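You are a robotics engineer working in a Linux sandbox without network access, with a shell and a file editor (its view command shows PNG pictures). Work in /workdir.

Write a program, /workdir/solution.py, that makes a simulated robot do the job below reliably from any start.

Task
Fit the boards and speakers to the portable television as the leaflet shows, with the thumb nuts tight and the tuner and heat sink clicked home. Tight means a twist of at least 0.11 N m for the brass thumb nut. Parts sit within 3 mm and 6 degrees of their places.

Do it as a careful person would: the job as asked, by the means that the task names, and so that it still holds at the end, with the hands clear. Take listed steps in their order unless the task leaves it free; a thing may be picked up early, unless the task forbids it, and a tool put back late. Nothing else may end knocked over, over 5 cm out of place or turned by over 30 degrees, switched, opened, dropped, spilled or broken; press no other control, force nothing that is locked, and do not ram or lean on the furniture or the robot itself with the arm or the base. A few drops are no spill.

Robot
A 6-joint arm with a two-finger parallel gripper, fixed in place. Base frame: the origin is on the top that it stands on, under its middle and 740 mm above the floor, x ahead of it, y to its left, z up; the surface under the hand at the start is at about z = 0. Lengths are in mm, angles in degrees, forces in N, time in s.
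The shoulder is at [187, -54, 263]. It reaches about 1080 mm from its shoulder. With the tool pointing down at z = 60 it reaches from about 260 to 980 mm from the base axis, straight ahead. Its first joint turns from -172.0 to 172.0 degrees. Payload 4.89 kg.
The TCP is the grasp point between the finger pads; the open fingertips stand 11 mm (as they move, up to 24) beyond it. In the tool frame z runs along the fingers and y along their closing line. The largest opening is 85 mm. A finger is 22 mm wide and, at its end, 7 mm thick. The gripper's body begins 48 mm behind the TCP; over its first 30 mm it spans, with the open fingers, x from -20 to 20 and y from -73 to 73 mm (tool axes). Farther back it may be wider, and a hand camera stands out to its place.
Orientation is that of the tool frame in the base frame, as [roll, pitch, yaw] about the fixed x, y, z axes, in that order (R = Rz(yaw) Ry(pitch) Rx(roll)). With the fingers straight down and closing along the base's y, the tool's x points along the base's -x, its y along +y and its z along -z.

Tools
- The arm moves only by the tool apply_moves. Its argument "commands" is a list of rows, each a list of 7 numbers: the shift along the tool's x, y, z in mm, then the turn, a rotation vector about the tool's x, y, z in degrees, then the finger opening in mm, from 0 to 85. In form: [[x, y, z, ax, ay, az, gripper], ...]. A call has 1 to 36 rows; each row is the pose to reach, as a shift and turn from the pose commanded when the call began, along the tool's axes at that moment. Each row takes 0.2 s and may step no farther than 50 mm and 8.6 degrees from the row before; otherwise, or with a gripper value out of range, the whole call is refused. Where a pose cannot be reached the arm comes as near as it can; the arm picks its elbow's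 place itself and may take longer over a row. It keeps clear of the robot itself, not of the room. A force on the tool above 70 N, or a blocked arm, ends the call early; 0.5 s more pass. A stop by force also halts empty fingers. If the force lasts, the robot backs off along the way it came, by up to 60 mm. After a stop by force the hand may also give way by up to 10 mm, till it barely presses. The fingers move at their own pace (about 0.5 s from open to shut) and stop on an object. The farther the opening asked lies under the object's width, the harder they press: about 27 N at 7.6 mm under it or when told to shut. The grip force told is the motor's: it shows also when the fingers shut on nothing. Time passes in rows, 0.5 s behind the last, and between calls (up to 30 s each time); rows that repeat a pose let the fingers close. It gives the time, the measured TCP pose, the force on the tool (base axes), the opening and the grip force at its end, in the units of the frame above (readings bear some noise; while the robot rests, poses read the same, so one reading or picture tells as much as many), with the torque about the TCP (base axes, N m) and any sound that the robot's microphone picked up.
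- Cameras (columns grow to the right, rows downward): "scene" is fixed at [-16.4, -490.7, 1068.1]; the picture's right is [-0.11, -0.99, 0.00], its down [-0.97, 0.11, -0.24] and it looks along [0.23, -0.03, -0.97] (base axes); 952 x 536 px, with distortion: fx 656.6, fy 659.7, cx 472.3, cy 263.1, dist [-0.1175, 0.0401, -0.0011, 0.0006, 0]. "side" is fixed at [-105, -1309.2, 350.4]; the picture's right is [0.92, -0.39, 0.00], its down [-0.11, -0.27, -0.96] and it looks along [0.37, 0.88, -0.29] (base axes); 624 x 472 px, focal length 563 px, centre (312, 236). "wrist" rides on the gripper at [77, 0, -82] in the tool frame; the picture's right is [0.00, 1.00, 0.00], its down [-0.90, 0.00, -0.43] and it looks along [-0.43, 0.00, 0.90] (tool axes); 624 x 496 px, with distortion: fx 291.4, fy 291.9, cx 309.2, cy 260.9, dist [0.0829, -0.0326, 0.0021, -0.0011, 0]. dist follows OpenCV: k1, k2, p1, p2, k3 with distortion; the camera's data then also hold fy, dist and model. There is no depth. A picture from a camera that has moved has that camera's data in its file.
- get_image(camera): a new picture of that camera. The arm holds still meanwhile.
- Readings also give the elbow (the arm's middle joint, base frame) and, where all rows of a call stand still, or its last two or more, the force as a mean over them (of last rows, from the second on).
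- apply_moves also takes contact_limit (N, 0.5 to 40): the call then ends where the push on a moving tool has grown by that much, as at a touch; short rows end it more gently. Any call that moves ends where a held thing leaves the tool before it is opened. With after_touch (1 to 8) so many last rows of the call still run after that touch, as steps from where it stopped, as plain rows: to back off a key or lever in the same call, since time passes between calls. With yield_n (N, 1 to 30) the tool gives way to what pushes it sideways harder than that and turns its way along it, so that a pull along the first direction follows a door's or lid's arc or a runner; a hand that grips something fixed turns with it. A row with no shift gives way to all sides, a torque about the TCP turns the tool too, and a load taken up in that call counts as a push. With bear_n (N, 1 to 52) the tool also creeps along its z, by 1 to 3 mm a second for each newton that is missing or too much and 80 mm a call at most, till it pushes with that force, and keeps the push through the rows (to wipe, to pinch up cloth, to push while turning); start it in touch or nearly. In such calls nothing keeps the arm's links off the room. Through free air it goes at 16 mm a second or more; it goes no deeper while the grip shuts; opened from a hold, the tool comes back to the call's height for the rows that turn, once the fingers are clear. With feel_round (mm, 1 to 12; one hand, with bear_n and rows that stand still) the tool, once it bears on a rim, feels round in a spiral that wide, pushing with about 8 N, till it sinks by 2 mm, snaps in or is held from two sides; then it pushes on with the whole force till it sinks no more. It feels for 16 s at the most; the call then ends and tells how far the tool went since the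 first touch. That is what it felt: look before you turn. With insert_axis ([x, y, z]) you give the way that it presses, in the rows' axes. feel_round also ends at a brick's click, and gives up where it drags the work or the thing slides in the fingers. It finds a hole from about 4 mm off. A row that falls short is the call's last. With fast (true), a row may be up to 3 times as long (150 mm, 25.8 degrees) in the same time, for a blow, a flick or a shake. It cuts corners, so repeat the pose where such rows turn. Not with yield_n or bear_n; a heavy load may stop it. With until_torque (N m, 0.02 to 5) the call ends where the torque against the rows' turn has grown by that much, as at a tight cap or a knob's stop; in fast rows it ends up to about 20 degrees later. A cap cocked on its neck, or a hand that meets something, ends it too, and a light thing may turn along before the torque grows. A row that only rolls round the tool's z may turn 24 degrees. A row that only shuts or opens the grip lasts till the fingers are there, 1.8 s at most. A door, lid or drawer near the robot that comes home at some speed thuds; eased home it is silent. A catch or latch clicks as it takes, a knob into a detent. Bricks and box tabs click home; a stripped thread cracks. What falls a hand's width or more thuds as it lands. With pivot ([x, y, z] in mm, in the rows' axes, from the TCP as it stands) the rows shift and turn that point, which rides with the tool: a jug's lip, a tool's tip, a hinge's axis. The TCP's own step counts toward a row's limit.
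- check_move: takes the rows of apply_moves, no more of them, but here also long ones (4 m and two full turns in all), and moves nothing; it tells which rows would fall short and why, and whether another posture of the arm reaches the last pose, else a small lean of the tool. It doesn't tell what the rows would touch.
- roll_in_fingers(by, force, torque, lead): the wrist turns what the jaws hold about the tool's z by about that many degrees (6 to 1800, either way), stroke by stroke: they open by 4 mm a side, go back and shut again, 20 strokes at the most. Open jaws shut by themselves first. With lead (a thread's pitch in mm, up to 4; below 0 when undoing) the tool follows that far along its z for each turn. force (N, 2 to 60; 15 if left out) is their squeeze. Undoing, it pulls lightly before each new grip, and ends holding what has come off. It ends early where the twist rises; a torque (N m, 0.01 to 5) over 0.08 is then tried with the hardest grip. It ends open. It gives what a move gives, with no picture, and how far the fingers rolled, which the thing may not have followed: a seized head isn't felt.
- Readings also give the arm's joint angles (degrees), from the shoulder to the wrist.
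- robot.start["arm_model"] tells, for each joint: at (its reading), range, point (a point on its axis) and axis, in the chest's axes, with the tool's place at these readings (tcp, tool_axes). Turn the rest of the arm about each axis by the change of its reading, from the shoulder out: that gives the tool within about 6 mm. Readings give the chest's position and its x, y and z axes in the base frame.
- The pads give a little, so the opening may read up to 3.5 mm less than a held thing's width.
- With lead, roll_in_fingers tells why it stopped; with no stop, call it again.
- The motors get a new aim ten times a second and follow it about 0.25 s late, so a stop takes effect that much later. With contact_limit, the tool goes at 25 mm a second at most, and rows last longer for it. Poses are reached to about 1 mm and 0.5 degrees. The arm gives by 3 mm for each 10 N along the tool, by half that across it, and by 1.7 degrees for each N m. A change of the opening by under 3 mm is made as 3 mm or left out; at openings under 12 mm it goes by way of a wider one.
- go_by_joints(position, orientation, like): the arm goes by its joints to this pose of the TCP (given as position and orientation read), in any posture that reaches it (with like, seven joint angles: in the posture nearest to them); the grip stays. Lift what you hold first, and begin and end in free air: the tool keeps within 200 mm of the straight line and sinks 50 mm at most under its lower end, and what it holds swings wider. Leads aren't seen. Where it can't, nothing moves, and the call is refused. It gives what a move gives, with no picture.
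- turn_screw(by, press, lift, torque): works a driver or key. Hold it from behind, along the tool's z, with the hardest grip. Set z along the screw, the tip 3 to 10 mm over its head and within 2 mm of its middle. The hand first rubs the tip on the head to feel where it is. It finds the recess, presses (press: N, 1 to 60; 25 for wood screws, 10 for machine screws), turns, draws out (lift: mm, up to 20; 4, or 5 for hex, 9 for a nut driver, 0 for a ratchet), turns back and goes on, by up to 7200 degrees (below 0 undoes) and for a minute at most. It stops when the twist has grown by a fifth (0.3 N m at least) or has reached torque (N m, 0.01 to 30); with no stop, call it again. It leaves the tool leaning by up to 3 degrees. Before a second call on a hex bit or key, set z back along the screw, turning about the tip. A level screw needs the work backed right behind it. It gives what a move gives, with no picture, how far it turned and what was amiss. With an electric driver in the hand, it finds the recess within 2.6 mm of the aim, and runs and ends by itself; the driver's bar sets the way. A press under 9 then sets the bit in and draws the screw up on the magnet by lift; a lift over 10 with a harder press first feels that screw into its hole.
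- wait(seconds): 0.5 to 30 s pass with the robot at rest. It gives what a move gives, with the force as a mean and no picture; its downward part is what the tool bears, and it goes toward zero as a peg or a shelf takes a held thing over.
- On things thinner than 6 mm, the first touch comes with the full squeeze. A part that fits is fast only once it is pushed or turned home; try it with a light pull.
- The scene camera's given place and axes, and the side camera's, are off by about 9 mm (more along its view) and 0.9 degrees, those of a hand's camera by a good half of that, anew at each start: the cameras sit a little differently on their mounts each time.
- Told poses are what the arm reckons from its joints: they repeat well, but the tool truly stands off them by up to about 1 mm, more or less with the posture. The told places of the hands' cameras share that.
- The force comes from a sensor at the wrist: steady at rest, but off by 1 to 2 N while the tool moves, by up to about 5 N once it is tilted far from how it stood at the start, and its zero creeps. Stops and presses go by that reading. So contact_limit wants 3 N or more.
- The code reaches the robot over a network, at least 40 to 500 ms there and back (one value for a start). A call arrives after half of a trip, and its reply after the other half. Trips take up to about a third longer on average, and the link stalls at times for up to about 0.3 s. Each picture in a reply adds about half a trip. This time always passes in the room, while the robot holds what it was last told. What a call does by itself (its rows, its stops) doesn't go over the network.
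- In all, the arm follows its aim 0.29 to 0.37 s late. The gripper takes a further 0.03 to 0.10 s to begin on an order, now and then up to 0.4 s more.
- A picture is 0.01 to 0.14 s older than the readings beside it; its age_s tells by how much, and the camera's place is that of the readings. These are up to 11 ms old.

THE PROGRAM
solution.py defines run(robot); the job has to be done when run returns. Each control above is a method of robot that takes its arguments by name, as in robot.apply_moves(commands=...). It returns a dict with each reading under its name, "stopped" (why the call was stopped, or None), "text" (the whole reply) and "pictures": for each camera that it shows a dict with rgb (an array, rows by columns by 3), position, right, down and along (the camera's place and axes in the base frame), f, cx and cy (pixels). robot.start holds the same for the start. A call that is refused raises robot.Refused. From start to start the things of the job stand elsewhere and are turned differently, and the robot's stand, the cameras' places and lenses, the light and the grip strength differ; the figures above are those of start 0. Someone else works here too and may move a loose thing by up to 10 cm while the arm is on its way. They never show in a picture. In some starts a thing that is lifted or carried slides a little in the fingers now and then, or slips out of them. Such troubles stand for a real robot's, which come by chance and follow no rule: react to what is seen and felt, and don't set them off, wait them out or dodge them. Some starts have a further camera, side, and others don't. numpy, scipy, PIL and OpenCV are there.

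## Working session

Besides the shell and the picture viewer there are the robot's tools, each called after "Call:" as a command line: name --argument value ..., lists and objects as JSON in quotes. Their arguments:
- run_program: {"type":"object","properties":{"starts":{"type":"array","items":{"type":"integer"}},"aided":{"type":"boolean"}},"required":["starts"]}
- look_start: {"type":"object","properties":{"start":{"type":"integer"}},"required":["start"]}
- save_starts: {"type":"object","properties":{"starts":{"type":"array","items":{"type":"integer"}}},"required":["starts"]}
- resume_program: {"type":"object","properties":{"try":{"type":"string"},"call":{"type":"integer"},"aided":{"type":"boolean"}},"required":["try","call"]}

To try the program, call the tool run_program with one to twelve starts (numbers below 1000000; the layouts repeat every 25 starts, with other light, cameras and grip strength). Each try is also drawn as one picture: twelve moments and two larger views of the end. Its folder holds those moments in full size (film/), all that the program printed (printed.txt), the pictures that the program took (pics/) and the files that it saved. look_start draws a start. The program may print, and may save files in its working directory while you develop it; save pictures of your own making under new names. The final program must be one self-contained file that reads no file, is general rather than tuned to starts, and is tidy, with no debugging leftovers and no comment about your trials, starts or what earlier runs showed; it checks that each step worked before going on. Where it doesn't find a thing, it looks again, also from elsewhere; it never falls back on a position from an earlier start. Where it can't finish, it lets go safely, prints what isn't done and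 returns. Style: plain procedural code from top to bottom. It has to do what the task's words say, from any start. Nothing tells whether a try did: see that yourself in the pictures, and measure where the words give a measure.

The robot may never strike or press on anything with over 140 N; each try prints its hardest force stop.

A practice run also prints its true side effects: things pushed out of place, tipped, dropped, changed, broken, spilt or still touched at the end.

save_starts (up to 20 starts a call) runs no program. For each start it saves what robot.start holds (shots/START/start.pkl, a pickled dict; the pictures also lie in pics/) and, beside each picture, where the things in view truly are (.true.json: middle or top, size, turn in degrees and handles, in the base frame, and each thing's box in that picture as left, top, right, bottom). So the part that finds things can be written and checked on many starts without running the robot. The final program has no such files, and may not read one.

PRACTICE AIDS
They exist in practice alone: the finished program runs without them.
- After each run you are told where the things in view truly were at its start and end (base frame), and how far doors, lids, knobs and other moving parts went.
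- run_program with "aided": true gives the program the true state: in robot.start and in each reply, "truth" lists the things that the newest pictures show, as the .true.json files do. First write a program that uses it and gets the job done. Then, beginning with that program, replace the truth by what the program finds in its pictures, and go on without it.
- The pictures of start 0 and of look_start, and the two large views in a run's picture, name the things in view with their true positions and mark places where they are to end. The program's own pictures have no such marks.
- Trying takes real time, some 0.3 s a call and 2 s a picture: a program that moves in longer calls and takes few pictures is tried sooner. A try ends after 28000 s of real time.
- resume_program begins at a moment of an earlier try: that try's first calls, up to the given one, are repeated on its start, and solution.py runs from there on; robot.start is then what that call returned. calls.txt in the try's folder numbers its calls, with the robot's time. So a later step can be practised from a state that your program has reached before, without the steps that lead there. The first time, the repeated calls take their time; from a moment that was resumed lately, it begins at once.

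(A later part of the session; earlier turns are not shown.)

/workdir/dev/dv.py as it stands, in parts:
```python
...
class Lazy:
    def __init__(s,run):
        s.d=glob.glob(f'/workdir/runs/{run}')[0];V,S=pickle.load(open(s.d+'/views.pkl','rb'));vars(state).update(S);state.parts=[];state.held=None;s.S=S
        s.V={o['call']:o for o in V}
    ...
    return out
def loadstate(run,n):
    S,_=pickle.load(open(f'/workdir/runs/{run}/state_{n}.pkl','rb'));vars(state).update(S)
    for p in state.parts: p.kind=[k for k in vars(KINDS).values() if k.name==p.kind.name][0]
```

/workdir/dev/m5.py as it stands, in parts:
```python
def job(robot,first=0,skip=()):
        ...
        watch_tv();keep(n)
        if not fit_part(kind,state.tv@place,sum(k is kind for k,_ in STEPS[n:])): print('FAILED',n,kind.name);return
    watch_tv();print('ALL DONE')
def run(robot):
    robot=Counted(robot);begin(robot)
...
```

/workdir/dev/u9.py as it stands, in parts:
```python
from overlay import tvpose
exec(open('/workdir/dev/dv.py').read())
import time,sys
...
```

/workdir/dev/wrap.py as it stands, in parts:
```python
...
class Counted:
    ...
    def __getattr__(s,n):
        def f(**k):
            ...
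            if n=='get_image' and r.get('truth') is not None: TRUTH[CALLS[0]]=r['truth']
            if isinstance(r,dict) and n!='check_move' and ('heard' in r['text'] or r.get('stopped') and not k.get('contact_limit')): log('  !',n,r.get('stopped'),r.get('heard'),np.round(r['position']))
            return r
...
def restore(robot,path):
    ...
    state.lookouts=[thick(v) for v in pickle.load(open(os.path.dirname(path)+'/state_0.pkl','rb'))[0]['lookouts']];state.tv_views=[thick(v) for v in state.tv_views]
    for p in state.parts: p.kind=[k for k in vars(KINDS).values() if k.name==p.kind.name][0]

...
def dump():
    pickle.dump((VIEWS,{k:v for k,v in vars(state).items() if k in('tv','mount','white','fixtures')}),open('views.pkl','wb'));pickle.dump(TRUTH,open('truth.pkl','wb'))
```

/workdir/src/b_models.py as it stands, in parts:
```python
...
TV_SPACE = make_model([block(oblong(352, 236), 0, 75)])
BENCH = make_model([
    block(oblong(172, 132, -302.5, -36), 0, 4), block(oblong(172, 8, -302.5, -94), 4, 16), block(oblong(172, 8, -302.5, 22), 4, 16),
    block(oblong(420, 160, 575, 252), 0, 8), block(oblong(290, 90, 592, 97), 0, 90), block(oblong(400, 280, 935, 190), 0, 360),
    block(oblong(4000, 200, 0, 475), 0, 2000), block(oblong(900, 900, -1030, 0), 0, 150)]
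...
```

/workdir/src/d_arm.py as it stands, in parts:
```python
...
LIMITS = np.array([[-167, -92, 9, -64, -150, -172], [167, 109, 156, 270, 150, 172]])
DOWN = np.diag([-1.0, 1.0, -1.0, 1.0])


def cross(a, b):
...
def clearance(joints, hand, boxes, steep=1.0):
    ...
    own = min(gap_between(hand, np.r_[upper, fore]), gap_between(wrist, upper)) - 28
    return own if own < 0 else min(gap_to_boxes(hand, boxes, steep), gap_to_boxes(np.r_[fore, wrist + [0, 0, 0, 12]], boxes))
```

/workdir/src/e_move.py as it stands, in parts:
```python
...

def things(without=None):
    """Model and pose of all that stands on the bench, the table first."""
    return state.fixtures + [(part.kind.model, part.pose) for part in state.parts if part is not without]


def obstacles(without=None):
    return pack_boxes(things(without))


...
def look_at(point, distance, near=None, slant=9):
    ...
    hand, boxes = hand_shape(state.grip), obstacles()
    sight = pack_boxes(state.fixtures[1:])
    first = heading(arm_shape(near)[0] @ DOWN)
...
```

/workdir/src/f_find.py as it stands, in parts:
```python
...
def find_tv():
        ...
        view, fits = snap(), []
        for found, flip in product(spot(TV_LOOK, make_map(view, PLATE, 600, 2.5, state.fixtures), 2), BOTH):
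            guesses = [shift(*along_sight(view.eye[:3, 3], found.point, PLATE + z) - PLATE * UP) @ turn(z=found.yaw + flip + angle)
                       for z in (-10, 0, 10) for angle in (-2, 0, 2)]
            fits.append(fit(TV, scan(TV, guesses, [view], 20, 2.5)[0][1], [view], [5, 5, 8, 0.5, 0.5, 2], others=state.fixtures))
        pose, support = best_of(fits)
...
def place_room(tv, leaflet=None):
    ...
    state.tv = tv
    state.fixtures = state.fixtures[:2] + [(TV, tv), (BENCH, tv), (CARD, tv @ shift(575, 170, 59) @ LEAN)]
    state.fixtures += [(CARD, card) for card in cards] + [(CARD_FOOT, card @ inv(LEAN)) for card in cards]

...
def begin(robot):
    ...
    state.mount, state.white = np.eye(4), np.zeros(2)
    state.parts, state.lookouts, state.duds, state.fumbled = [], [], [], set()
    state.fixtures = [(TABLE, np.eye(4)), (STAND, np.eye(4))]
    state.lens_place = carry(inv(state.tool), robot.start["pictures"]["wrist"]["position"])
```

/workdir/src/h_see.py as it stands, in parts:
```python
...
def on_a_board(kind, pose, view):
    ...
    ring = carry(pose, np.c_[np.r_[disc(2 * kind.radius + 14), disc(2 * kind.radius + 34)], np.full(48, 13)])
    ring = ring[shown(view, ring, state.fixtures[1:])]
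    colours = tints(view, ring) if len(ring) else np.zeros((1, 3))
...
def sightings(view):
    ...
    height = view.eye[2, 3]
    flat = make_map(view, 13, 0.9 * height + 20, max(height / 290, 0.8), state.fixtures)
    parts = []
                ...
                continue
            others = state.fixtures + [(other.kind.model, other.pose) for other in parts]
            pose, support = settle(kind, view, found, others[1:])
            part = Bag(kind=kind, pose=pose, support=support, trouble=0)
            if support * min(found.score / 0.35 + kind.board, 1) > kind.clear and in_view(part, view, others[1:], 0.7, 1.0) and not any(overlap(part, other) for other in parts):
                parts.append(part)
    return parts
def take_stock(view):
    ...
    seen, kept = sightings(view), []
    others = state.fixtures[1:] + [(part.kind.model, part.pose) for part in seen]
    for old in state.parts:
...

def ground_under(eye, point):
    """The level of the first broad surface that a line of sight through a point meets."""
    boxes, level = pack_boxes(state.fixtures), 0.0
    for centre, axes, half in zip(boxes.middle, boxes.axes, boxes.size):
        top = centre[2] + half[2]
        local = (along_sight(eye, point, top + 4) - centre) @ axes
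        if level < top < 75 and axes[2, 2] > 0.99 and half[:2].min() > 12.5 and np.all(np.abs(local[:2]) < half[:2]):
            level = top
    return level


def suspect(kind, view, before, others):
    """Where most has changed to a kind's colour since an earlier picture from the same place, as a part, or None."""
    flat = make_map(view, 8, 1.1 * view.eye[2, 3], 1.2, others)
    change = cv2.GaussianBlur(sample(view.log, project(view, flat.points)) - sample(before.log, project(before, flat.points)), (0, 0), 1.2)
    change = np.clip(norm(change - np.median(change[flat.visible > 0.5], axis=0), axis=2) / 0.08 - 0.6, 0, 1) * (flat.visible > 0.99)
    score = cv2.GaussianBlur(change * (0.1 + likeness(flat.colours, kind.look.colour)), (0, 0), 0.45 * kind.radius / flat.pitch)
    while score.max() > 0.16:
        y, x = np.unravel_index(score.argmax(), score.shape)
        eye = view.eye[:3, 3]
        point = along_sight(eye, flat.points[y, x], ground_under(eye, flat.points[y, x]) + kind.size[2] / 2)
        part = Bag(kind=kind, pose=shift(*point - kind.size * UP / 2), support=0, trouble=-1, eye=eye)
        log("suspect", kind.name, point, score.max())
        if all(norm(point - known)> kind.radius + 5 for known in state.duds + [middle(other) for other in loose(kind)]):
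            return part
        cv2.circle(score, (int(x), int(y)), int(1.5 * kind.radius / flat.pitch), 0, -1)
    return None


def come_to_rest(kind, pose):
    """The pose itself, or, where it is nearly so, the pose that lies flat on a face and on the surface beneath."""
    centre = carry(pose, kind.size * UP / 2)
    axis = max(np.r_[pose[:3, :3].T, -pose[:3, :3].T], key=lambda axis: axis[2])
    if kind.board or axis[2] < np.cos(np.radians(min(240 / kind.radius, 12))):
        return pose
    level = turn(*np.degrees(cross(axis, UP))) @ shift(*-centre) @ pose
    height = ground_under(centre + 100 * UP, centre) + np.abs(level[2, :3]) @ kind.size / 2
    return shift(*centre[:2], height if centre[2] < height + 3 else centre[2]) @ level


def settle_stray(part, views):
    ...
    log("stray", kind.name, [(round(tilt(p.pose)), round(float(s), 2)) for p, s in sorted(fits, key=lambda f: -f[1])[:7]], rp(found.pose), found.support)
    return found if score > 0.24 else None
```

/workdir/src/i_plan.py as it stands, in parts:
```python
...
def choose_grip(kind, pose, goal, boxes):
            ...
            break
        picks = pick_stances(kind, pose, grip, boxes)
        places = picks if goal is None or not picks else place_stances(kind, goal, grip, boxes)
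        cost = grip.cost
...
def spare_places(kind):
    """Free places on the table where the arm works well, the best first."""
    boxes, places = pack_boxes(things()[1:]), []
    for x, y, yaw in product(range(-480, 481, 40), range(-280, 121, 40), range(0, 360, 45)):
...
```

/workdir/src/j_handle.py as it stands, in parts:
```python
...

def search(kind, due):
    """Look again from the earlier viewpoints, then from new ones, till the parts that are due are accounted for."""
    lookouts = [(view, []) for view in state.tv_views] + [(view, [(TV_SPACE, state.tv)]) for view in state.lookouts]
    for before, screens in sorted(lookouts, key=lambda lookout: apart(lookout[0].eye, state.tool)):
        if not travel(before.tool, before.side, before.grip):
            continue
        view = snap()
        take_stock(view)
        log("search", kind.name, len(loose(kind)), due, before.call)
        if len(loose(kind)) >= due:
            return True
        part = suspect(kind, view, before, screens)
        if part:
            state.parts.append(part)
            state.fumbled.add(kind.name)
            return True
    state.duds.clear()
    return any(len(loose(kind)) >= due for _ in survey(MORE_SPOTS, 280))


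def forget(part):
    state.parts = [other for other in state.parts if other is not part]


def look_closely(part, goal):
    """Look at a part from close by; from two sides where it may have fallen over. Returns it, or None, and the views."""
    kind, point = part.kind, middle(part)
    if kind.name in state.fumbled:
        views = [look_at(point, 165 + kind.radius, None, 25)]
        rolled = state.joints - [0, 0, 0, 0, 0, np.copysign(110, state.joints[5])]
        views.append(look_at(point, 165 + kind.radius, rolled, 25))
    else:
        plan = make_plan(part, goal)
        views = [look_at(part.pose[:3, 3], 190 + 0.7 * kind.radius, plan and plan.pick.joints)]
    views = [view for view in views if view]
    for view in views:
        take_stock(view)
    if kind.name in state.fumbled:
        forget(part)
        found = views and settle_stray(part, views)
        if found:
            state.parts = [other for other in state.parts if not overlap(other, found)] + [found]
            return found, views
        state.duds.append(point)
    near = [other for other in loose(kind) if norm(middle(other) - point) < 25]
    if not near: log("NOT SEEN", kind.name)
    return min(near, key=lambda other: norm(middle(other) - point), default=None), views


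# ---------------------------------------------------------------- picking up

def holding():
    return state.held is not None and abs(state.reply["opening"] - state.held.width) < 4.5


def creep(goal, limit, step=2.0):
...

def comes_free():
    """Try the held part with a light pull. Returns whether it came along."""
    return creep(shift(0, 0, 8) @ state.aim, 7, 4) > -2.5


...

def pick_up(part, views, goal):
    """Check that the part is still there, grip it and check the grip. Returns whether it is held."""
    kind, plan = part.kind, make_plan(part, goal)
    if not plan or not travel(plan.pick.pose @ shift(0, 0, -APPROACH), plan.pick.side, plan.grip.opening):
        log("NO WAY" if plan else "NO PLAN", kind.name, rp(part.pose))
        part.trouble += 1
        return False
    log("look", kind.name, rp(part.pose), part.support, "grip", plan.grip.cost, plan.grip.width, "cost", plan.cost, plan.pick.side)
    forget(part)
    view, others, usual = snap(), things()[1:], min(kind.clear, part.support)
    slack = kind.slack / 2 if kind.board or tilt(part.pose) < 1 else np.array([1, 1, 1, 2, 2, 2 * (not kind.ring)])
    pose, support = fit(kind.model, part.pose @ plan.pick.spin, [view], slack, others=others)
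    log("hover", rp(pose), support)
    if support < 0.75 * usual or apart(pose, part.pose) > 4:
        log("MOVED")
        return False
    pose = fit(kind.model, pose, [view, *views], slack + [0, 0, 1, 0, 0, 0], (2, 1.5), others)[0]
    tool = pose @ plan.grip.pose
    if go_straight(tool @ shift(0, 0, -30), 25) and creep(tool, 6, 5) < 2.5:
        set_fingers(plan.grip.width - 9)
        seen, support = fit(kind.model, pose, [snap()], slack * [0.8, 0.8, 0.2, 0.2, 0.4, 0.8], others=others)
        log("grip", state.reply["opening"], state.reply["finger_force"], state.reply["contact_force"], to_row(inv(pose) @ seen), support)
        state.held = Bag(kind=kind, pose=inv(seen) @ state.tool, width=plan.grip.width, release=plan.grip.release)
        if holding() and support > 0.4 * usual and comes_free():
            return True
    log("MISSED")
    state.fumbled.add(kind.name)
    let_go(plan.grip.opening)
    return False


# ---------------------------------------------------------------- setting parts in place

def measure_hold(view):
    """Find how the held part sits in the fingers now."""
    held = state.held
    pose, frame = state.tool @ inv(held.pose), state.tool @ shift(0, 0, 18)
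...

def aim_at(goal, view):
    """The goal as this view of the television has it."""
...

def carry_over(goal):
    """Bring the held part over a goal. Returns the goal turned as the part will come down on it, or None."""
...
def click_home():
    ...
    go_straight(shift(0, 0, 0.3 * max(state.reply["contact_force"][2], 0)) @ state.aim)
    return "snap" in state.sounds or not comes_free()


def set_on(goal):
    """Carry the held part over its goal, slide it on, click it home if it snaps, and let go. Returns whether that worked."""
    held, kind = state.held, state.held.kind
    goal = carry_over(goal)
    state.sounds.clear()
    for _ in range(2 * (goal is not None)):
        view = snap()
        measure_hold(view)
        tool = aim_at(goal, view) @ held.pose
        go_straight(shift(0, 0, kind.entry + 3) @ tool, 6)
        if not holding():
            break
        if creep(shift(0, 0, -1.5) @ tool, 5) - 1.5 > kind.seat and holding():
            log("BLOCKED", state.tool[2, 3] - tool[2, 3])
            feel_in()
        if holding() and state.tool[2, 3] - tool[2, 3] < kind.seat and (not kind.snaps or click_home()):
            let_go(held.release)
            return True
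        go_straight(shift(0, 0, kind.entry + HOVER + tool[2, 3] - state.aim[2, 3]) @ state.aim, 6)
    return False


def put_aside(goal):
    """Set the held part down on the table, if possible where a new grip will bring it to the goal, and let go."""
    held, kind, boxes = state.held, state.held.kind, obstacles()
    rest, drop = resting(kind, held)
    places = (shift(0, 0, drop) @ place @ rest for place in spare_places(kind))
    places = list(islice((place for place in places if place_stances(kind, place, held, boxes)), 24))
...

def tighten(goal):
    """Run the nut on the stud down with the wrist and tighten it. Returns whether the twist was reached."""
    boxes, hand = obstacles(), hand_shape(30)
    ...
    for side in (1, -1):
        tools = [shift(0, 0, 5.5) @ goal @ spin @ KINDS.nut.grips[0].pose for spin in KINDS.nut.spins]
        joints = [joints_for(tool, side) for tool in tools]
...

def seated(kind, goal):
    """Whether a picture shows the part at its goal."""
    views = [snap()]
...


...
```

View /workdir/pics/b.png

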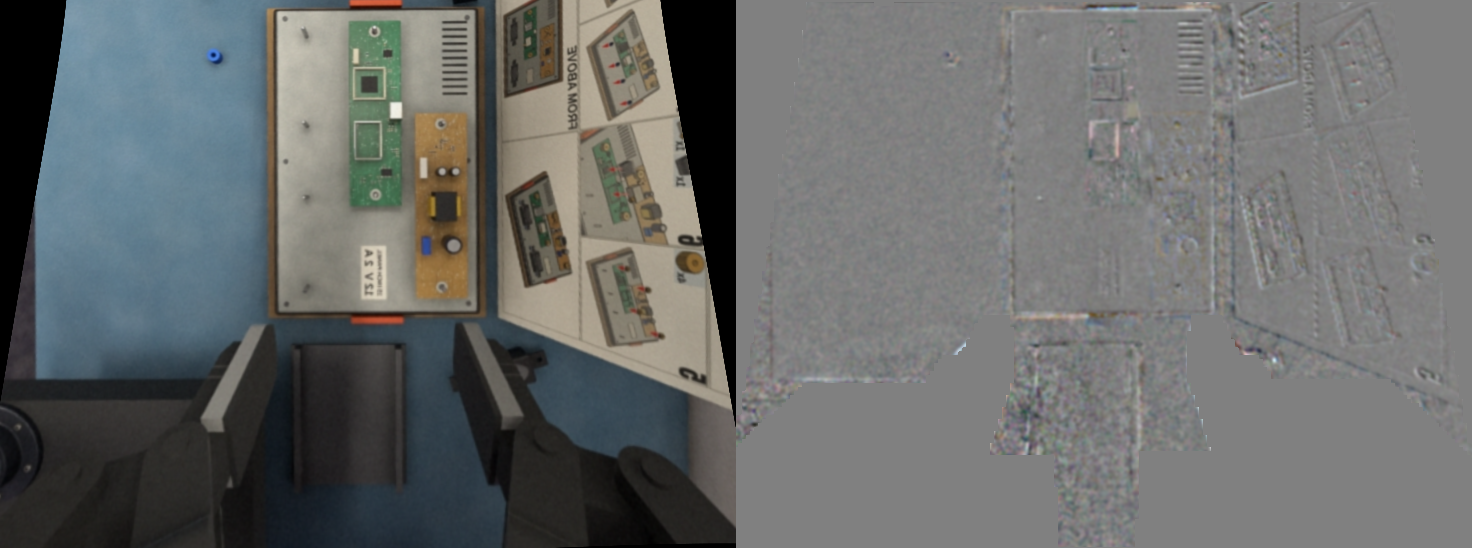

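View /workdir/pics/a.png

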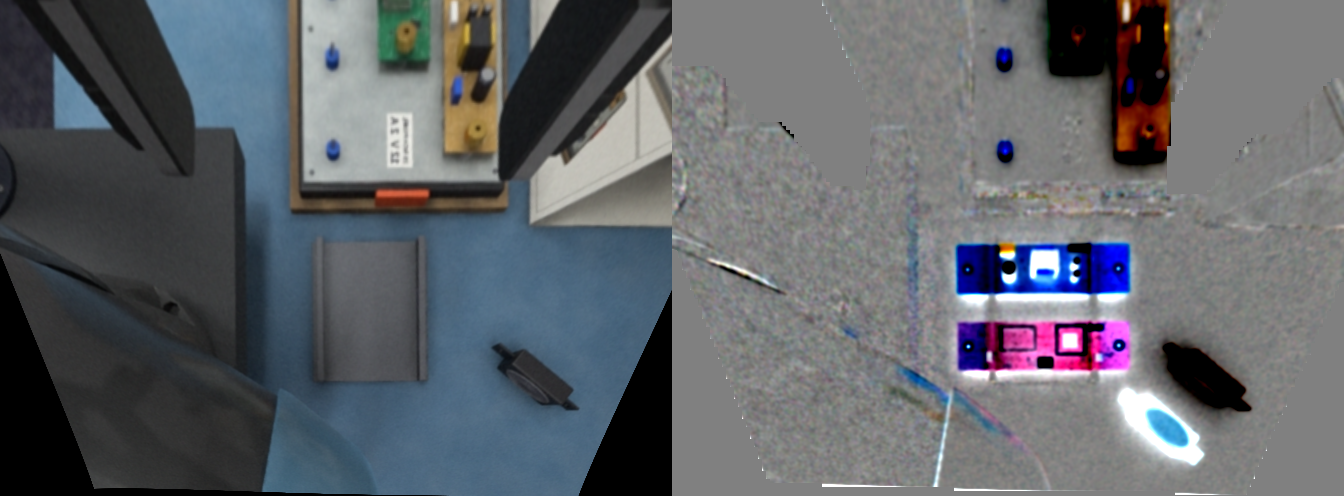

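```bash
cd /workdir && cp -r src bak/src_0545 && python3 - <<'E'
import re
def sub(path,old,new,count=1):
    s=open(path).read()
    assert s.count(old)>=1,(path,old)
    if count==1: assert s.count(old)==1,(path,old,s.count(old))
    open(path,'w').write(s.replace(old,new))
b='src/b_models.py'
sub(b,'''BENCH = make_model([
    block(oblong(172, 132, -302.5, -36), 0, 4), block(oblong(172, 8, -302.5, -94), 4, 16), block(oblong(172, 8, -302.5, 22), 4, 16),
    block(oblong(420''','''RACK = make_model([block(oblong(172, 132, -302.5, -36), 0, 4)] + [block(oblong(172, 8, -302.5, y), 4, 16) for y in (-94, 22)])
CLUTTER = make_model([
    block(oblong(420''')
d='src/d_arm.py'
sub(d,'''    return own if own < 0 else min(gap_to_boxes(hand, boxes, steep), gap_to_boxes(np.r_[fore, wrist + [0, 0, 0, 12]], boxes))''',
'''    return own if own < 0 else min(gap_to_boxes(hand, boxes, steep), gap_to_boxes(np.r_[fore, wrist], boxes) - BERTH)''')
sub(d,'''DOWN = np.diag([-1.0, 1.0, -1.0, 1.0])
''','''DOWN = np.diag([-1.0, 1.0, -1.0, 1.0])
BERTH = 28.0
''')
e='src/e_move.py'
sub(e,'''def things(without=None):
    """Model and pose of all that stands on the bench, the table first."""
    return state.fixtures + [(part.kind.model, part.pose) for part in state.parts if part is not without]


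def obstacles(without=None):
    return pack_boxes(things(without))
''','''def fixtures():
    """Model and pose of all that stays where it is."""
    return state.room + state.built


def shapes(parts):
    return [(part.kind.model, part.pose) for part in parts]


def obstacles(without=None):
    return pack_boxes([(TABLE, np.eye(4))] + fixtures() + shapes(part for part in state.parts if part is not without))
''')
sub(e,'pack_boxes(state.fixtures[1:])','pack_boxes(fixtures())')
sub(e,'make_map(view, PLATE, 600, 2.5, state.fixtures)','make_map(view, PLATE, 600, 2.5, state.room)')
sub(e,'others=state.fixtures))','others=state.room))')
sub(e,'''    state.fixtures = state.fixtures[:2] + [(TV, tv), (BENCH, tv), (CARD, tv @ shift(575, 170, 59) @ LEAN)]
    state.fixtures += [''','''    state.room = [(STAND, np.eye(4)), (TV, tv), (RACK, tv), (CLUTTER, tv), (CARD, tv @ shift(575, 170, 59) @ LEAN)]
    state.room += [''')
sub(e,'''    state.parts, state.lookouts, state.duds, state.fumbled = [], [], [], set()
    state.fixtures = [(TABLE, np.eye(4)), (STAND, np.eye(4))]
''','''    state.room, state.built, state.parts = [(STAND, np.eye(4))], [], []
    state.fumbled, state.duds, state.spurned = set(), [], []
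''')
h='src/h_see.py'
sub(h,'shown(view, ring, state.fixtures[1:])','shown(view, ring, fixtures())')
sub(h,'max(height / 290, 0.8), state.fixtures)','max(height / 290, 0.8), fixtures())')
sub(h,'''            others = state.fixtures + [(other.kind.model, other.pose) for other in parts]
            pose, support = settle(kind, view, found, others[1:])
            part = Bag(kind=kind, pose=pose, support=support, trouble=0)
            if support * min(found.score / 0.35 + kind.board, 1) > kind.clear and in_view(part, view, others[1:], 0.7, 1.0) and not any(overlap(part, other) for other in parts):
''','''            others = fixtures() + shapes(parts)
            pose, support = settle(kind, view, found, others)
            part = Bag(kind=kind, pose=pose, support=support, trouble=0)
            clear = support * min(found.score / 0.35 + kind.board, 1) > kind.clear
            if clear and in_view(part, view, others, 0.7, 1.0) and not any(overlap(part, other) for other in parts):
''')
sub(h,'others = state.fixtures[1:] + [(part.kind.model, part.pose) for part in seen]','others = fixtures() + shapes(seen)')
i='src/i_plan.py'
sub(i,'pack_boxes(things()[1:])','pack_boxes(fixtures() + shapes(state.parts))')
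E
grep -n "state.fixtures\|things(" src/*.py
```

```text
src/f_find.py:17:        for found, flip in product(spot(TV_LOOK, make_map(view, PLATE, 600, 2.5, state.fixtures), 2), BOTH):
src/f_find.py:20:            fits.append(fit(TV, scan(TV, guesses, [view], 20, 2.5)[0][1], [view], [5, 5, 8, 0.5, 0.5, 2], others=state.fixtures))
src/f_find.py:33:    state.fixtures = state.fixtures[:2] + [(TV, tv), (BENCH, tv), (CARD, tv @ shift(575, 170, 59) @ LEAN)]
src/f_find.py:34:    state.fixtures += [(CARD, card) for card in cards] + [(CARD_FOOT, card @ inv(LEAN)) for card in cards]
src/f_find.py:92:    state.fixtures = [(TABLE, np.eye(4)), (STAND, np.eye(4))]
src/h_see.py:45:    ring = ring[shown(view, ring, state.fixtures[1:])]
src/h_see.py:58:    flat = make_map(view, 13, 0.9 * height + 20, max(height / 290, 0.8), state.fixtures)
src/h_see.py:65:            others = state.fixtures + [(other.kind.model, other.pose) for other in parts]
src/h_see.py:76:    others = state.fixtures[1:] + [(part.kind.model, part.pose) for part in seen]
src/h_see.py:94:    boxes, level = pack_boxes(state.fixtures), 0.0
src/i_plan.py:55:    boxes, places = pack_boxes(things()[1:]), []
src/j_handle.py:113:    view, others, usual = snap(), things()[1:], min(kind.clear, part.support)
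src/j_handle.py:148:    others = state.fixtures[3:] + [(state.held.kind.model, state.tool @ inv(state.held.pose))]
src/j_handle.py:264:    poses = [fit(kind.model, shift(0, 0, z) @ goal, views, [0.3, 0.3, 2, 1, 1, 0.5], others=state.fixtures[2:])[0] for z in (0, 3)]
src/j_handle.py:294:            state.fixtures.append((kind.model, goal))Traceback (most recent call last):
  File "<stdin>", line 41, in <module>
  File "<stdin>", line 4, in sub
AssertionError: ('src/e_move.py', 'make_map(view, PLATE, 600, 2.5, state.fixtures)')
```

```bash
cd /workdir && cat > dev/ed.py <<'E'
def sub(path,old,new,count=1):
    path='/workdir/src/'+path if '/' not in path else path
    s=open(path).read()
    assert s.count(old)>=1,(path,old)
    if count==1: assert s.count(old)==1,(path,old,s.count(old))
    open(path,'w').write(s.replace(old,new))
def cut(path,start,end,new):
    path='/workdir/src/'+path if '/' not in path else path
    s=open(path).read();a=s.index(start);b=s.index(end,a) if end else len(s)
    open(path,'w').write(s[:a]+new+s[b:])
E
cd dev && python3 - <<'E'
from ed import *
e='f_find.py'
sub(e,'make_map(view, PLATE, 600, 2.5, state.fixtures)','make_map(view, PLATE, 600, 2.5, state.room)')
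sub(e,'others=state.fixtures))','others=state.room))')
sub(e,'''    state.fixtures = state.fixtures[:2] + [(TV, tv), (BENCH, tv), (CARD, tv @ shift(575, 170, 59) @ LEAN)]
    state.fixtures += [''','''    state.room = [(STAND, np.eye(4)), (TV, tv), (RACK, tv), (CLUTTER, tv), (CARD, tv @ shift(575, 170, 59) @ LEAN)]
    state.room += [''')
sub(e,'''    state.parts, state.lookouts, state.duds, state.fumbled = [], [], [], set()
    state.fixtures = [(TABLE, np.eye(4)), (STAND, np.eye(4))]
''','''    state.room, state.built, state.parts = [(STAND, np.eye(4))], [], []
    state.fumbled, state.duds, state.spurned = set(), [], []
''')
h='h_see.py'
sub(h,'shown(view, ring, state.fixtures[1:])','shown(view, ring, fixtures())')
sub(h,'max(height / 290, 0.8), state.fixtures)','max(height / 290, 0.8), fixtures())')
sub(h,'''            others = state.fixtures + [(other.kind.model, other.pose) for other in parts]
            pose, support = settle(kind, view, found, others[1:])
            part = Bag(kind=kind, pose=pose, support=support, trouble=0)
            if support * min(found.score / 0.35 + kind.board, 1) > kind.clear and in_view(part, view, others[1:], 0.7, 1.0) and not any(overlap(part, other) for other in parts):
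''','''            others = fixtures() + shapes(parts)
            pose, support = settle(kind, view, found, others)
            part = Bag(kind=kind, pose=pose, support=support, trouble=0)
            clear = support * min(found.score / 0.35 + kind.board, 1) > kind.clear
            if clear and in_view(part, view, others, 0.7, 1.0) and not any(overlap(part, other) for other in parts):
''')
sub(h,'others = state.fixtures[1:] + [(part.kind.model, part.pose) for part in seen]','others = fixtures() + shapes(seen)')
sub('i_plan.py','pack_boxes(things()[1:])','pack_boxes(fixtures() + shapes(state.parts))')
E
cd ..; sed -n 1,200p dev/w4.py | head -60; python3 - <<'E'
import sys;sys.path.insert(0,'/workdir/dev')
from dv import *
E=pickle.load(open('/tmp/events.pkl','rb'));print(len(E),E[0].keys());print([(e['kind'],e['tl'],len(e['views'])) for e in E])
E
```

```text
from dv import *
import re
import w2
for run in sorted(glob.glob('/workdir/runs/018_*')):
    run=os.path.basename(run);vs=Lazy(run);n=-1;out=[];ab=[]
    for l in open(f'/workdir/runs/{run}/log.txt'):
        m=re.search(r'KEPT (\d+)',l)
        if m: n=int(m[1])
        m=re.search(r'\[(\d+) .*\] seat ',l)
        if m and int(m[1]) in vs:
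            v=vs[int(m[1])];kind,pl=STEPS[n];model=Bag(**{**vars(kind.model),'weight':kind.model.weight**.3})
            def sc(goal):
                p,s=fit(model,goal,[v],[.5,.5,1,1,1,.5]);return w2.scan2(model,[p],[v],0,.5)[0][0],p[2,3]-goal[2,3]
            a,z=sc(state.tv@pl);out.append(f"{kind.name.split()[-1][:3]}{a:.2f}/{z:.1f}")
            if kind.ring:
                for k,pl in STEPS[n+1:]:
                    if k is kind and in_view(Bag(kind=k,pose=state.tv@pl),v,[],.9,1.3): ab.append(f"{kind.name.split()[-1][:3]}{sc(state.tv@pl)[0]:.2f}")
    print(run[-3:],*out,'| absent',*ab)
27 dict_keys(['run', 'kind', 'at', 'tl', 'views', 'parts', 'fixtures', 'white', 't'])
[('slim speaker', 0, 3), ('brass thumb nut', 90, 3), ('brass thumb nut', 0, 3), ('blue bush', 0, 3), ('blue bush', 90, 3), ('white spacer', 180, 3), ('white spacer', 90, 3), ('slim speaker', 90, 3), ('brass thumb nut', 144, 3), ('brass thumb nut', 90, 3), ('blue bush', 49, 3), ('blue bush', 180, 3), ('white spacer', 90, 3), ('white spacer', 90, 3), ('white spacer', 0, 3), ('green signal board', 0, 3), ('slim speaker', 0, 3), ('white spacer', 0, 3), ('white spacer', 0, 3), ('white spacer', 0, 3), ('slim speaker', 90, 3), ('slim speaker', 90, 3), ('brass thumb nut', 0, 3), ('blue bush', 0, 3), ('blue bush', 180, 3), ('white spacer', 0, 3), ('white spacer', 90, 3)]
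```

```bash
cd /workdir/dev && python3 - <<'E'
from ed import *
cut('h_see.py','def ground_under',None,'''def ground_under(eye, point):
    """The level of the first broad surface that a line of sight through a point meets."""
    boxes, level = pack_boxes([(TV, state.tv), (RACK, state.tv)] + state.built), 0.0
    for centre, axes, half in zip(boxes.middle, boxes.axes, boxes.size):
        top = centre[2] + half[2]
        local = (along_sight(eye, point, top + 4) - centre) @ axes
        if level < top and half[:2].min() > 12.5 and np.all(np.abs(local[:2]) < half[:2]):
            level = top
    return level


def suspects(kind, view, before, others):
    """Places that have changed to a kind's colour since an earlier picture from the same place, the likeliest first."""
    flat, eye = make_map(view, 8, 1.1 * view.eye[2, 3], 1.2, others), view.eye[:3, 3]
    now, then = (cv2.GaussianBlur(np.log(sample(v.rgb, project(v, flat.points)) + 25), (0, 0), 1.2) for v in (view, before))
    change = norm(now - then - np.median((now - then)[flat.visible > 0.5], axis=0), axis=2)
    change = np.clip((change - norm(np.gradient(then, axis=(0, 1)), axis=(0, 3))) / 0.1 - 0.7, 0, 1) * (flat.visible > 0.99)
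    score = cv2.GaussianBlur(change * (0.2 + likeness(flat.colours, kind.look.colour)), (0, 0), 0.45 * kind.radius / flat.pitch)
    found = []
    while score.max() > 0.1 and len(found) < 12:
        y, x = np.unravel_index(score.argmax(), score.shape)
        point = along_sight(eye, flat.points[y, x], ground_under(eye, flat.points[y, x]) + kind.size[2] / 2)
        found.append(Bag(kind=kind, pose=shift(*point - kind.size * UP / 2), support=0, trouble=0, eye=eye, score=score[y, x]))
        cv2.circle(score, (int(x), int(y)), int(1.8 * kind.radius / flat.pitch), 0, -1)
    return sorted(found, key=lambda part: -part.score / (100 + apart(part.pose, state.last_known)))


def come_to_rest(kind, pose):
    """The pose itself, or, where it is nearly so, the pose that lies flat on a face and on the surface beneath."""
    centre = carry(pose, kind.size * UP / 2)
    axis = max(np.r_[pose[:3, :3].T, -pose[:3, :3].T], key=lambda axis: axis[2])
    level = turn(*np.degrees(cross(axis, UP))) @ shift(*-centre) @ pose
    height = ground_under(centre + 100 * UP, centre) + np.abs(level[2, :3]) @ kind.size / 2
    raised = (np.abs(pose[2, :3]) - np.abs(level[2, :3])) @ kind.size
    if kind.board or raised > 7 or axis[2] < np.cos(np.radians(13)):
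        return pose
    return shift(*centre[:2], height if centre[2] < height + 3 else centre[2]) @ level


def settle_stray(part, views):
    """Fit a part's model near its place in every way that it may lie. Returns the part as it lies, and the match."""
    kind, fits = part.kind, []
    eye, point = getattr(part, "eye", middle(part) + 100 * UP), middle(part)
    ground, grade = ground_under(eye, point), 1 + kind.radius / 60
    starts = [other.pose for other in [part] + loose(kind) if norm(middle(other) - point) < 25]
    for lie in kind.lies:
        rest = lying(kind.size, lie)
        half = carry(rest, kind.size * UP / 2)[2]
        yaws = [0] if kind.ring and abs(lie[2, 2]) > 0.99 else np.arange(0, 360, min(500 / kind.radius, 15))
        guesses = [shift(*along_sight(eye, point, level + half) - half * UP) @ turn(z=yaw) @ rest
                   for level in np.arange(ground - 12 * (ground > 12), ground + 30, 6 * grade) for yaw in yaws]
        starts += [pose for _, pose in scan(kind.plain, guesses, views, 7 + 0.22 * kind.radius, 1.4 * grade)[:3]]
    for pose in starts:
        pose, support = fit(kind.plain, pose, views, [2, 2, 3, 7, 7, 5 * (not kind.ring)], (3 * grade, 2 * grade, 2, 1.5))
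        fits.append((Bag(kind=kind, pose=come_to_rest(kind, pose), support=support, trouble=part.trouble), match(kind.plain, pose, views)))
    log("stray", kind.name, [(round(tilt(p.pose)), round(float(s), 2)) for p, s in sorted(fits, key=lambda f: -f[1])[:7]], rp(best_of(fits)[0].pose), best_of(fits)[0].support)
    return best_of(fits)
''')
sub('/workdir/dev/dv.py','''def loadstate(run,n):
    S,_=pickle.load(open(f'/workdir/runs/{run}/state_{n}.pkl','rb'));vars(state).update(S)
''','''def convert(n):
    if 'fixtures' in vars(state):
        f=vars(state).pop('fixtures');place_room(state.tv,f[5][1]);state.spurned=[]
    state.built=[(k.model,state.tv@p) for k,p in STEPS[:n]]
def loadstate(run,n):
    S,_=pickle.load(open(f'/workdir/runs/{run}/state_{n}.pkl','rb'));vars(state).update(S);convert(n)
''')
sub('/workdir/dev/dv.py',"vars(state).update(S);state.parts=[]","vars(state).update(S);convert(0);state.parts=[]")
E
cat > x1.py <<'E'
from dv import *
import re
for run in sys.argv[1:]:
    L=Lazy(run);kept={}
    for l in open(f'/workdir/runs/{run}/log.txt'):
        m=re.search(r'\[(\d+) .*KEPT (\d+)',l)
        if m: kept[int(m[2])]=int(m[1])
    for n in sorted(kept)[:-1]:
        a,b=kept[n],kept[n+1]
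        if a not in L or b not in L or stride(L.V[a]['tool'],L.V[b]['tool'])>.15: continue
        kind,pl=STEPS[n];convert(n);state.last_known=state.tv@pl
        s=suspects(kind,L[b],L[a],[])
        print(run[-3:],n,kind.name,[(round(float(p.score),2),round(apart(p.pose,state.last_known))) for p in s])
E
python3 x1.py 021_start275 021_start281 021_start276 021_start287
cat > x2.py <<'E'
from dv import *
for run,a,b,k,n,at,scr in (('021_start275',200,240,'nut',6,(250,-655),0),('021_start275',200,293,'nut',6,(304,-485),0),('021_start275',22,219,'nut',6,(250,-655),1),('021_start281',34,377,'sink',11,(325,-611),1),('021_start281',349,421,'sink',11,(325,-611),0),('021_start281',34,564,'speaker',16,(422,38),1),('021_start281',31,555,'speaker',16,(422,38),1)):
    L=Lazy(run);convert(n);state.last_known=shift(*at)
    s=suspects(getattr(KINDS,k),L[b],L[a],[(TV_SPACE,state.tv)]*scr)
    print(run[-3:],b,k,[(round(float(p.score),2),*np.round(p.pose[:3,3]).astype(int).tolist()) for p in s])
E
python3 x2.py
```

```text
275 13 blue bush [(0.72, 4), (0.29, 9), (0.15, 12), (0.15, 10), (0.2, 282)]
281 7 brass thumb nut [(1.16, 1), (1.01, 16), (0.92, 14), (0.81, 16), (0.42, 15), (0.31, 19), (0.29, 19), (0.4, 194), (0.4, 350), (0.13, 257), (0.12, 333)]
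281 8 brass thumb nut [(1.18, 0), (0.27, 15), (0.24, 15), (0.22, 14), (0.21, 15), (0.42, 302), (0.2, 430), (0.17, 413), (0.18, 447), (0.12, 306), (0.11, 418), (0.1, 426)]
287 2 white spacer [(0.57, 4), (0.4, 8), (0.32, 10), (0.21, 9), (0.13, 13), (0.19, 307), (0.14, 296), (0.1, 296), (0.11, 473)]
275 240 nut [(0.21, 271, -462, 48), (0.19, 244, -472, 48)]
275 293 nut [(1.16, 323, -506, 34), (1.13, 339, -502, 34), (0.75, 334, -517, 34), (0.52, 325, -488, 48), (0.34, 317, -521, 34), (0.22, 312, -495, 34), (0.21, 245, -474, 48), (0.14, 272, -474, 48)]
275 219 nut [(0.99, 229, -185, 4), (0.95, 212, -189, 4), (0.95, 193, -185, 4), (0.98, 210, -167, 4), (0.96, 193, -165, 4), (0.94, 178, -172, 4), (0.91, 176, -189, 4), (0.98, 187, -126, 4), (0.9, 227, -168, 4), (0.93, 206, -129, 4), (0.9, 179, -155, 4), (0.96, 182, -109, 4)]
281 377 sink [(0.51, 214, -22, 0), (0.4, 129, -2, 0), (0.29, 336, -122, 4), (0.3, 337, -34, 4), (0.28, 213, -59, 0), (0.19, 335, -158, 4), (0.2, 208, -133, 0), (0.2, 288, -124, 4), (0.19, 369, -143, 0), (0.19, 304, -91, 4), (0.18, 365, -61, 0), (0.19, 251, -18, 4)]
281 421 sink [(1.06, 328, -650, 0), (0.16, 327, -613, 0)]
281 564 speaker [(0.6, 475, -1, 0), (1.02, 285, -106, 4), (0.46, 346, -21, 4), (0.58, 241, -11, 4), (0.11, 398, 71, 0), (0.21, 186, -144, 0), (0.14, 379, -157, 0), (0.11, 134, 8, 0)]
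281 555 speaker [(1.03, 282, -109, 4), (0.52, 471, -1, 0), (0.63, 325, -14, 4), (0.51, 218, -25, 0), (0.21, 382, -138, 0), (0.15, 178, -138, 0)]
```

```bash
cd /workdir/dev && python3 - <<'E'
from ed import *
cut('h_see.py','''    found = []
    while score.max() > 0.1''','def come_to_rest','''    peaks = (score > 0.18) & (score == cv2.dilate(score, np.ones((2 * int(kind.radius) + 11,) * 2)))
    found = []
    for point, height in zip(flat.points[peaks], score[peaks]):
        pose = shift(*along_sight(eye, point, ground_under(eye, point) + kind.size[2] / 2) - kind.size * UP / 2)
        found.append(Bag(kind=kind, pose=pose, support=0, trouble=0, eye=eye, score=height / (1 + apart(pose, state.last_known) / 100)))
    return sorted(found, key=lambda part: -part.score)


''')
E
python3 x1.py 021_start275 021_start281 021_start276 021_start287;python3 x2.py
```

```text
275 13 blue bush [(0.69, 4), (0.05, 282)]
281 7 brass thumb nut [(1.15, 1), (0.14, 194), (0.09, 350)]
281 8 brass thumb nut [(1.18, 0), (0.1, 302), (0.04, 430)]
287 2 white spacer [(0.55, 4), (0.05, 307)]
275 240 nut [(0.07, 271, -462, 48), (0.07, 244, -472, 48)]
275 293 nut [(0.9, 323, -506, 34), (0.13, 245, -474, 48)]
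275 219 nut [(0.17, 229, -185, 4), (0.16, 187, -126, 4), (0.03, -357, -540, 0)]
281 377 sink [(0.07, 214, -22, 0), (0.05, 129, -2, 0), (0.05, 336, -122, 4), (0.04, 337, -34, 4), (0.03, 208, -133, 0), (0.03, 288, -124, 4)]
281 421 sink [(0.76, 328, -650, 0)]
281 564 speaker [(0.36, 475, -1, 0), (0.34, 285, -106, 4)]
281 555 speaker [(0.34, 282, -109, 4), (0.32, 471, -1, 0)]
```

```bash
cd /workdir/dev && python3 - <<'E'
from ed import *
j='j_handle.py'
cut(j,'def search(','def forget(','''def search(kind, due):
    """Look for a missing part, from where it was last known outward. Returns whether it, or a sign of it, was found."""
    view, leads = look_at(state.last_known[:3, 3] * [1, 1, 0], 280), []
    if view:
        take_stock(view)
    lookouts = [(view, []) for view in state.tv_views] + [(view, [(TV_SPACE, state.tv)]) for view in state.lookouts]
    for before, screens in sorted(lookouts, key=lambda lookout: apart(lookout[0].eye, state.last_known)):
        if len(loose(kind)) >= due or any(lead.score > 0.25 for lead in leads):
            break
        if travel(before.tool, before.side, before.grip):
            view = snap()
            take_stock(view)
            leads += [lead for lead in suspects(kind, view, before, screens) if untried(lead)]
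            log("search", kind.name, len(loose(kind)), due, before.call, [(round(float(p.score), 2), middle(p).round().tolist()) for p in leads])
    if all(lead.score <= 0.25 for lead in leads) and len(loose(kind)) < due:
        any(len(loose(kind)) >= due for _ in survey(MORE_SPOTS, 280))
    if len(loose(kind)) < due and leads:
        state.parts.append(max(leads, key=lambda lead: lead.score))
        state.tried.append(middle(state.parts[-1]))
        state.fumbled.add(kind.name)
    return len(loose(kind)) >= due or bool(leads)


def untried(lead):
    """Whether a suspect place is neither that of a known part nor one that has come to nothing."""
    reach = lead.kind.radius + 8
    return (all(norm(middle(part) - middle(lead)) > reach for part in loose(lead.kind))
            and sum(norm(point - middle(lead)) < reach for point in state.tried) < 2)


''')
cut(j,'def look_closely(','# ---------------------------------------------------------------- picking up','''def look_closely(part, goal):
    """Look at a part from close by; from two sides where it may have fallen over. Returns it, or None, and the views."""
    kind, point = part.kind, middle(part)
    if kind.name in state.fumbled:
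        views = [look_at(point, 165 + kind.radius, None, 25)]
        rolled = state.joints - [0, 0, 0, 0, 0, np.copysign(110, state.joints[5])]
        views.append(look_at(point, 165 + kind.radius, rolled, 25))
    else:
        plan = make_plan(part, goal)
        views = [look_at(part.pose[:3, 3], 190 + 0.7 * kind.radius, plan and plan.pick.joints)]
    views = [view for view in views if view]
    for view in views:
        take_stock(view)
    if kind.name in state.fumbled:
        forget(part)
        found, score = settle_stray(part, views) if views else (None, 0)
        if score > (0.21 if point[2] > PLATE else 0.29) and not is_built(found):
            state.parts = [other for other in state.parts if not overlap(other, found)] + [found]
            return found, views
        state.tried.append(point)
    near = [other for other in loose(kind) if norm(middle(other) - point) < 25]
    if not near: log("NOT SEEN", kind.name)
    return min(near, key=lambda other: norm(middle(other) - point), default=None), views


def is_built(part):
    """Whether a sighting is only one of the parts that are fitted already."""
    return any(model is part.kind.model and apart(pose, part.pose) < part.kind.radius for model, pose in state.built)


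''')
sub(j,'''def comes_free():
    """Try the held part with a light pull. Returns whether it came along."""
    return creep(shift(0, 0, 8) @ state.aim, 7, 4) > -2.5
''','''def comes_free(pull):
    """Try the held part with a light pull. Returns whether it came along."""
    return creep(shift(0, 0, 8) @ state.aim, pull, 4) > -2.5
''')
cut(j,'def pick_up(','# ---------------------------------------------------------------- setting parts','''def pick_up(part, views, goal):
    """Check that the part is still there, grip it and check the grip. Returns whether it is held."""
    kind, plan = part.kind, make_plan(part, goal)
    if not plan or not travel(plan.pick.pose @ shift(0, 0, -APPROACH), plan.pick.side, plan.grip.opening):
        log("NO WAY" if plan else "NO PLAN", kind.name, rp(part.pose))
        state.spurned.add(plan and id(plan.grip))
        part.trouble += 1
        if part.trouble > 2:
            forget(part)
        return False
    log("look", kind.name, rp(part.pose), part.support, "grip", plan.grip.cost, plan.grip.width, "cost", plan.cost, plan.pick.side)
    forget(part)
    view, others, usual = snap(), fixtures() + shapes(state.parts), min(kind.clear, part.support)
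    slack = kind.slack / 2 if kind.board or tilt(part.pose) < 1 else np.array([1, 1, 1, 2, 2, 2 * (not kind.ring)])
    pose, support = fit(kind.model, part.pose @ plan.pick.spin, [view], slack, others=others)
    log("hover", rp(pose), support)
    if support < 0.75 * usual or apart(pose, part.pose) > 4:
        log("MOVED")
        return False
    pose = fit(kind.model, pose, [view, *views], slack + [0, 0, 1, 0, 0, 0], (2, 1.5), others)[0]
    tool = pose @ plan.grip.pose
    if go_straight(tool @ shift(0, 0, -30), 25) and creep(tool, 6, 5) < 2.5:
        set_fingers(plan.grip.width - 9)
        seen, support = fit(kind.model, pose, [snap()], slack * [0.8, 0.8, 0.2, 0.2, 0.4, 0.8], others=others)
        log("grip", state.reply["opening"], state.reply["finger_force"], state.reply["contact_force"], to_row(inv(pose) @ seen), support)
        state.held = Bag(kind=kind, pose=inv(seen) @ state.tool, width=plan.grip.width, release=plan.grip.release)
        if holding() and support > 0.4 * usual and comes_free(12):
            return True
    log("MISSED")
    state.fumbled.add(kind.name)
    state.spurned.add(id(plan.grip))
    let_go(plan.grip.opening)
    return False


''')
cut(j,'def aim_at(','def carry_over(','''def aim_at(goal, view, in_front):
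    """The goal as this view of the television has it."""
    others = [(model, pose) for model, pose in fixtures() if model is not TV] + [in_front]
    tv, support = fit(TV, state.tv, [view], [1, 1, 1, 0.1, 0.1, 0.15], (3, 2, 1.5), others, goal)
    log("tv", to_row(inv(goal) @ tv @ inv(state.tv) @ goal), support)
    return tv @ inv(state.tv) @ goal if support > 0.4 else goal


''')
sub(j,'or not comes_free()','or not comes_free(7)')
cut(j,'def set_on(','def put_aside(','''def set_on(goal):
    """Carry the held part over its goal, slide it on, click it home if it snaps, and let go. Returns its pose, or None."""
    held, kind = state.held, state.held.kind
    goal = carry_over(goal)
    state.sounds.clear()
    for _ in range(2 * (goal is not None)):
        view = snap()
        measure_hold(view)
        tool = aim_at(goal, view, (kind.model, state.tool @ inv(held.pose))) @ held.pose
        go_straight(shift(0, 0, kind.entry + 3) @ tool, 6)
        for push in (5, 12) if kind.ring else (5,):
            if holding() and state.tool[2, 3] - tool[2, 3] > kind.seat:
                creep(shift(0, 0, -1.5) @ tool, push)
        if holding() and state.tool[2, 3] - tool[2, 3] > kind.seat:
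            log("BLOCKED", state.tool[2, 3] - tool[2, 3])
            feel_in()
        if not holding():
            break
        if state.tool[2, 3] - tool[2, 3] < kind.seat and (not kind.snaps or click_home()):
            pose = state.tool @ inv(held.pose)
            let_go(held.release)
            return pose
        go_straight(shift(0, 0, kind.entry + HOVER + tool[2, 3] - state.aim[2, 3]) @ state.aim, 6)
    return None


''')
sub(j,'''def tighten(goal):
    """Run the nut on the stud down''','''def tighten(place):
    """Run the nut at this place down''')
sub(j,'shift(0, 0, 5.5) @ goal @ spin @ KINDS.nut.grips[0].pose','shift(*place[:3, 3]) @ spin @ KINDS.nut.grips[0].pose')
cut(j,'def seated(',None,'''def seated(kind, goal):
    """Whether a picture shows the part at its goal."""
    view = snap()
    goal = aim_at(goal, view, (kind.model, goal))
    poses = [fit(kind.model, shift(0, 0, z) @ goal, [view], [0.4, 0.4, 2, 1, 1, 0.5], others=fixtures())[0] for z in (0, 3)]
    pose, score = best_of((pose, match(kind.plain, pose, [view])) for pose in poses)
    log("seat", to_row(inv(goal) @ pose), score, off_goal(kind, pose, goal))
    return score > 0.1 and off_goal(kind, shift(0, 0, max(goal[2, 3] - pose[2, 3], 0)) @ pose, goal) < 2.7


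def bring(part, views, goal):
    """Pick a part up and set it on its goal. Returns its pose there, or None."""
    if not pick_up(part, views, goal):
        return None
    pose = set_on(goal)
    if pose is None:
        if holding():
            put_aside(goal)
        else: log("SLIP", rp(state.tool))
        state.held, state.last_known = None, state.tool
        state.fumbled.add(part.kind.name)
    return pose


def fit_part(kind, goal, due):
    """Fetch one of the parts of this kind that are still due and fit it at the goal. Returns whether that worked."""
    state.tried, state.spurned, vain = [], set(), 0
    for _ in range(16):
        if len(loose(kind)) < due and vain < 2 and not search(kind, due):
            state.tried, vain = [], vain + 1
        if not loose(kind):
            continue
        part = min(loose(kind), key=lambda part: 1000 * part.trouble + apart(part.pose, goal))
        if part.support:
            state.last_known = part.pose
        part, views = look_closely(part, goal)
        if part is None:
            continue
        there = not kind.snaps and off_goal(kind, part.pose, goal) < (8 if kind is KINDS.nut else 3.5)
        pose = part.pose if there else bring(part, views, goal)
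        if pose is None:
            continue
        forget(part)
        if tighten(pose) and seated(kind, goal) if kind is KINDS.nut else there or seated(kind, goal) or kind.snaps:
            state.built.append((kind.model, goal))
            return True
        log("NOT SEATED")
        state.parts.append(Bag(kind=kind, pose=goal, support=0, trouble=-1))
        state.last_known = goal
        state.fumbled.add(kind.name)
    return False


''')
sub('h_see.py','support=0, trouble=0, eye=eye','support=0, trouble=-1, eye=eye')
sub('h_see.py','''    return sorted(found, key=lambda part: -part.score)
''','''    return found
''')
sub('h_see.py',''' from the same place, the likeliest first."""''',''' from the same place, as parts with a score."""''')
sub('f_find.py','''    state.fumbled, state.duds, state.spurned = set(), [], []
''','''    state.fumbled, state.last_known = set(), state.tool
''')
sub('i_plan.py','''        picks = pick_stances(kind, pose, grip, boxes)
''','''        picks = [] if id(grip) in state.spurned else pick_stances(kind, pose, grip, boxes)
''')
sub('/workdir/dev/dv.py','state.spurned=[]','state.spurned=set()')
sub('/workdir/dev/wrap.py','''    for p in state.parts: p.kind''','''    if 'fixtures' in vars(state): place_room(state.tv,vars(state).pop('fixtures')[5][1])
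    else: place_room(state.tv,state.room[5][1])
    state.built=[(k.model,state.tv@p) for k,p in STEPS[:int(path.split('_')[-1][:-4])]];state.last_known=state.tv;state.spurned=set();state.tried=[]
    for p in state.parts: p.kind''')
sub('/workdir/dev/wrap.py',"('tv','mount','white','fixtures')","('tv','mount','white','room')")
sub('/workdir/dev/wrap.py',"'heard' in r['text'] or","'heard' in r['text'] or 'leant' in r['text'] or")
sub('/workdir/dev/wrap.py',"r.get('heard'),np.round","r.get('heard'),'LEANT'*('leant' in r['text']),np.round")
sub('/workdir/dev/dv.py','''    state.built=[(k''','''    else: place_room(state.tv,state.room[5][1])
    state.spurned=set();state.built=[(k''')
sub('/workdir/dev/v3.py','state.fixtures.append','state.built.append')
sub('/workdir/dev/m5.py',"print('FAILED',n,kind.name);return\n","print('FAILED',n,kind.name);return\n        if kind.board: state.lookouts=list(survey(BENCH_SPOTS,380))\n")
E
cd ..; ./mk.sh m5; ls -d runs/*/state_0.pkl | tr '\n' ' '; cd dev; timeout 550 python3 v3.py 021_start287 021_start276 020_start262
```

```text
runs/010_start0/state_0.pkl runs/011_start0/state_0.pkl runs/012_start0/state_0.pkl runs/017_start200/state_0.pkl runs/017_start202/state_0.pkl runs/017_start204/state_0.pkl runs/017_start214/state_0.pkl runs/018_start225/state_0.pkl runs/018_start226/state_0.pkl runs/018_start227/state_0.pkl runs/018_start228/state_0.pkl runs/018_start229/state_0.pkl runs/018_start230/state_0.pkl runs/018_start231/state_0.pkl runs/018_start232/state_0.pkl runs/021_start275/state_0.pkl runs/021_start276/state_0.pkl runs/021_start281/state_0.pkl runs/021_start287/state_0.pkl 021_start287 [4 grip 35] NOPLAN 5 [10 grip 25] NOPLAN 16 9s
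021_start276 11sTraceback (most recent call last):
  File "/workdir/dev/v3.py", line 7, in <module>
    loadstate(run,0);t0=time.time();tool=state.tv@shift(0,0,200)@DOWN@turn(z=1);side=1;state.joints=joints_for(tool,1);print(run,end=' ')
    ~~~~~~~~~^^^^^^^
  File "/workdir/dev/dv.py", line 70, in loadstate
    S,_=pickle.load(open(f'/workdir/runs/{run}/state_{n}.pkl','rb'));vars(state).update(S);convert(n)
                    ~~~~^^^^^^^^^^^^^^^^^^^^^^^^^^^^^^^^^^^^^^^^^^^
FileNotFoundError: [Errno 2] No such file or directory: '/workdir/runs/020_start262/state_0.pkl'
```

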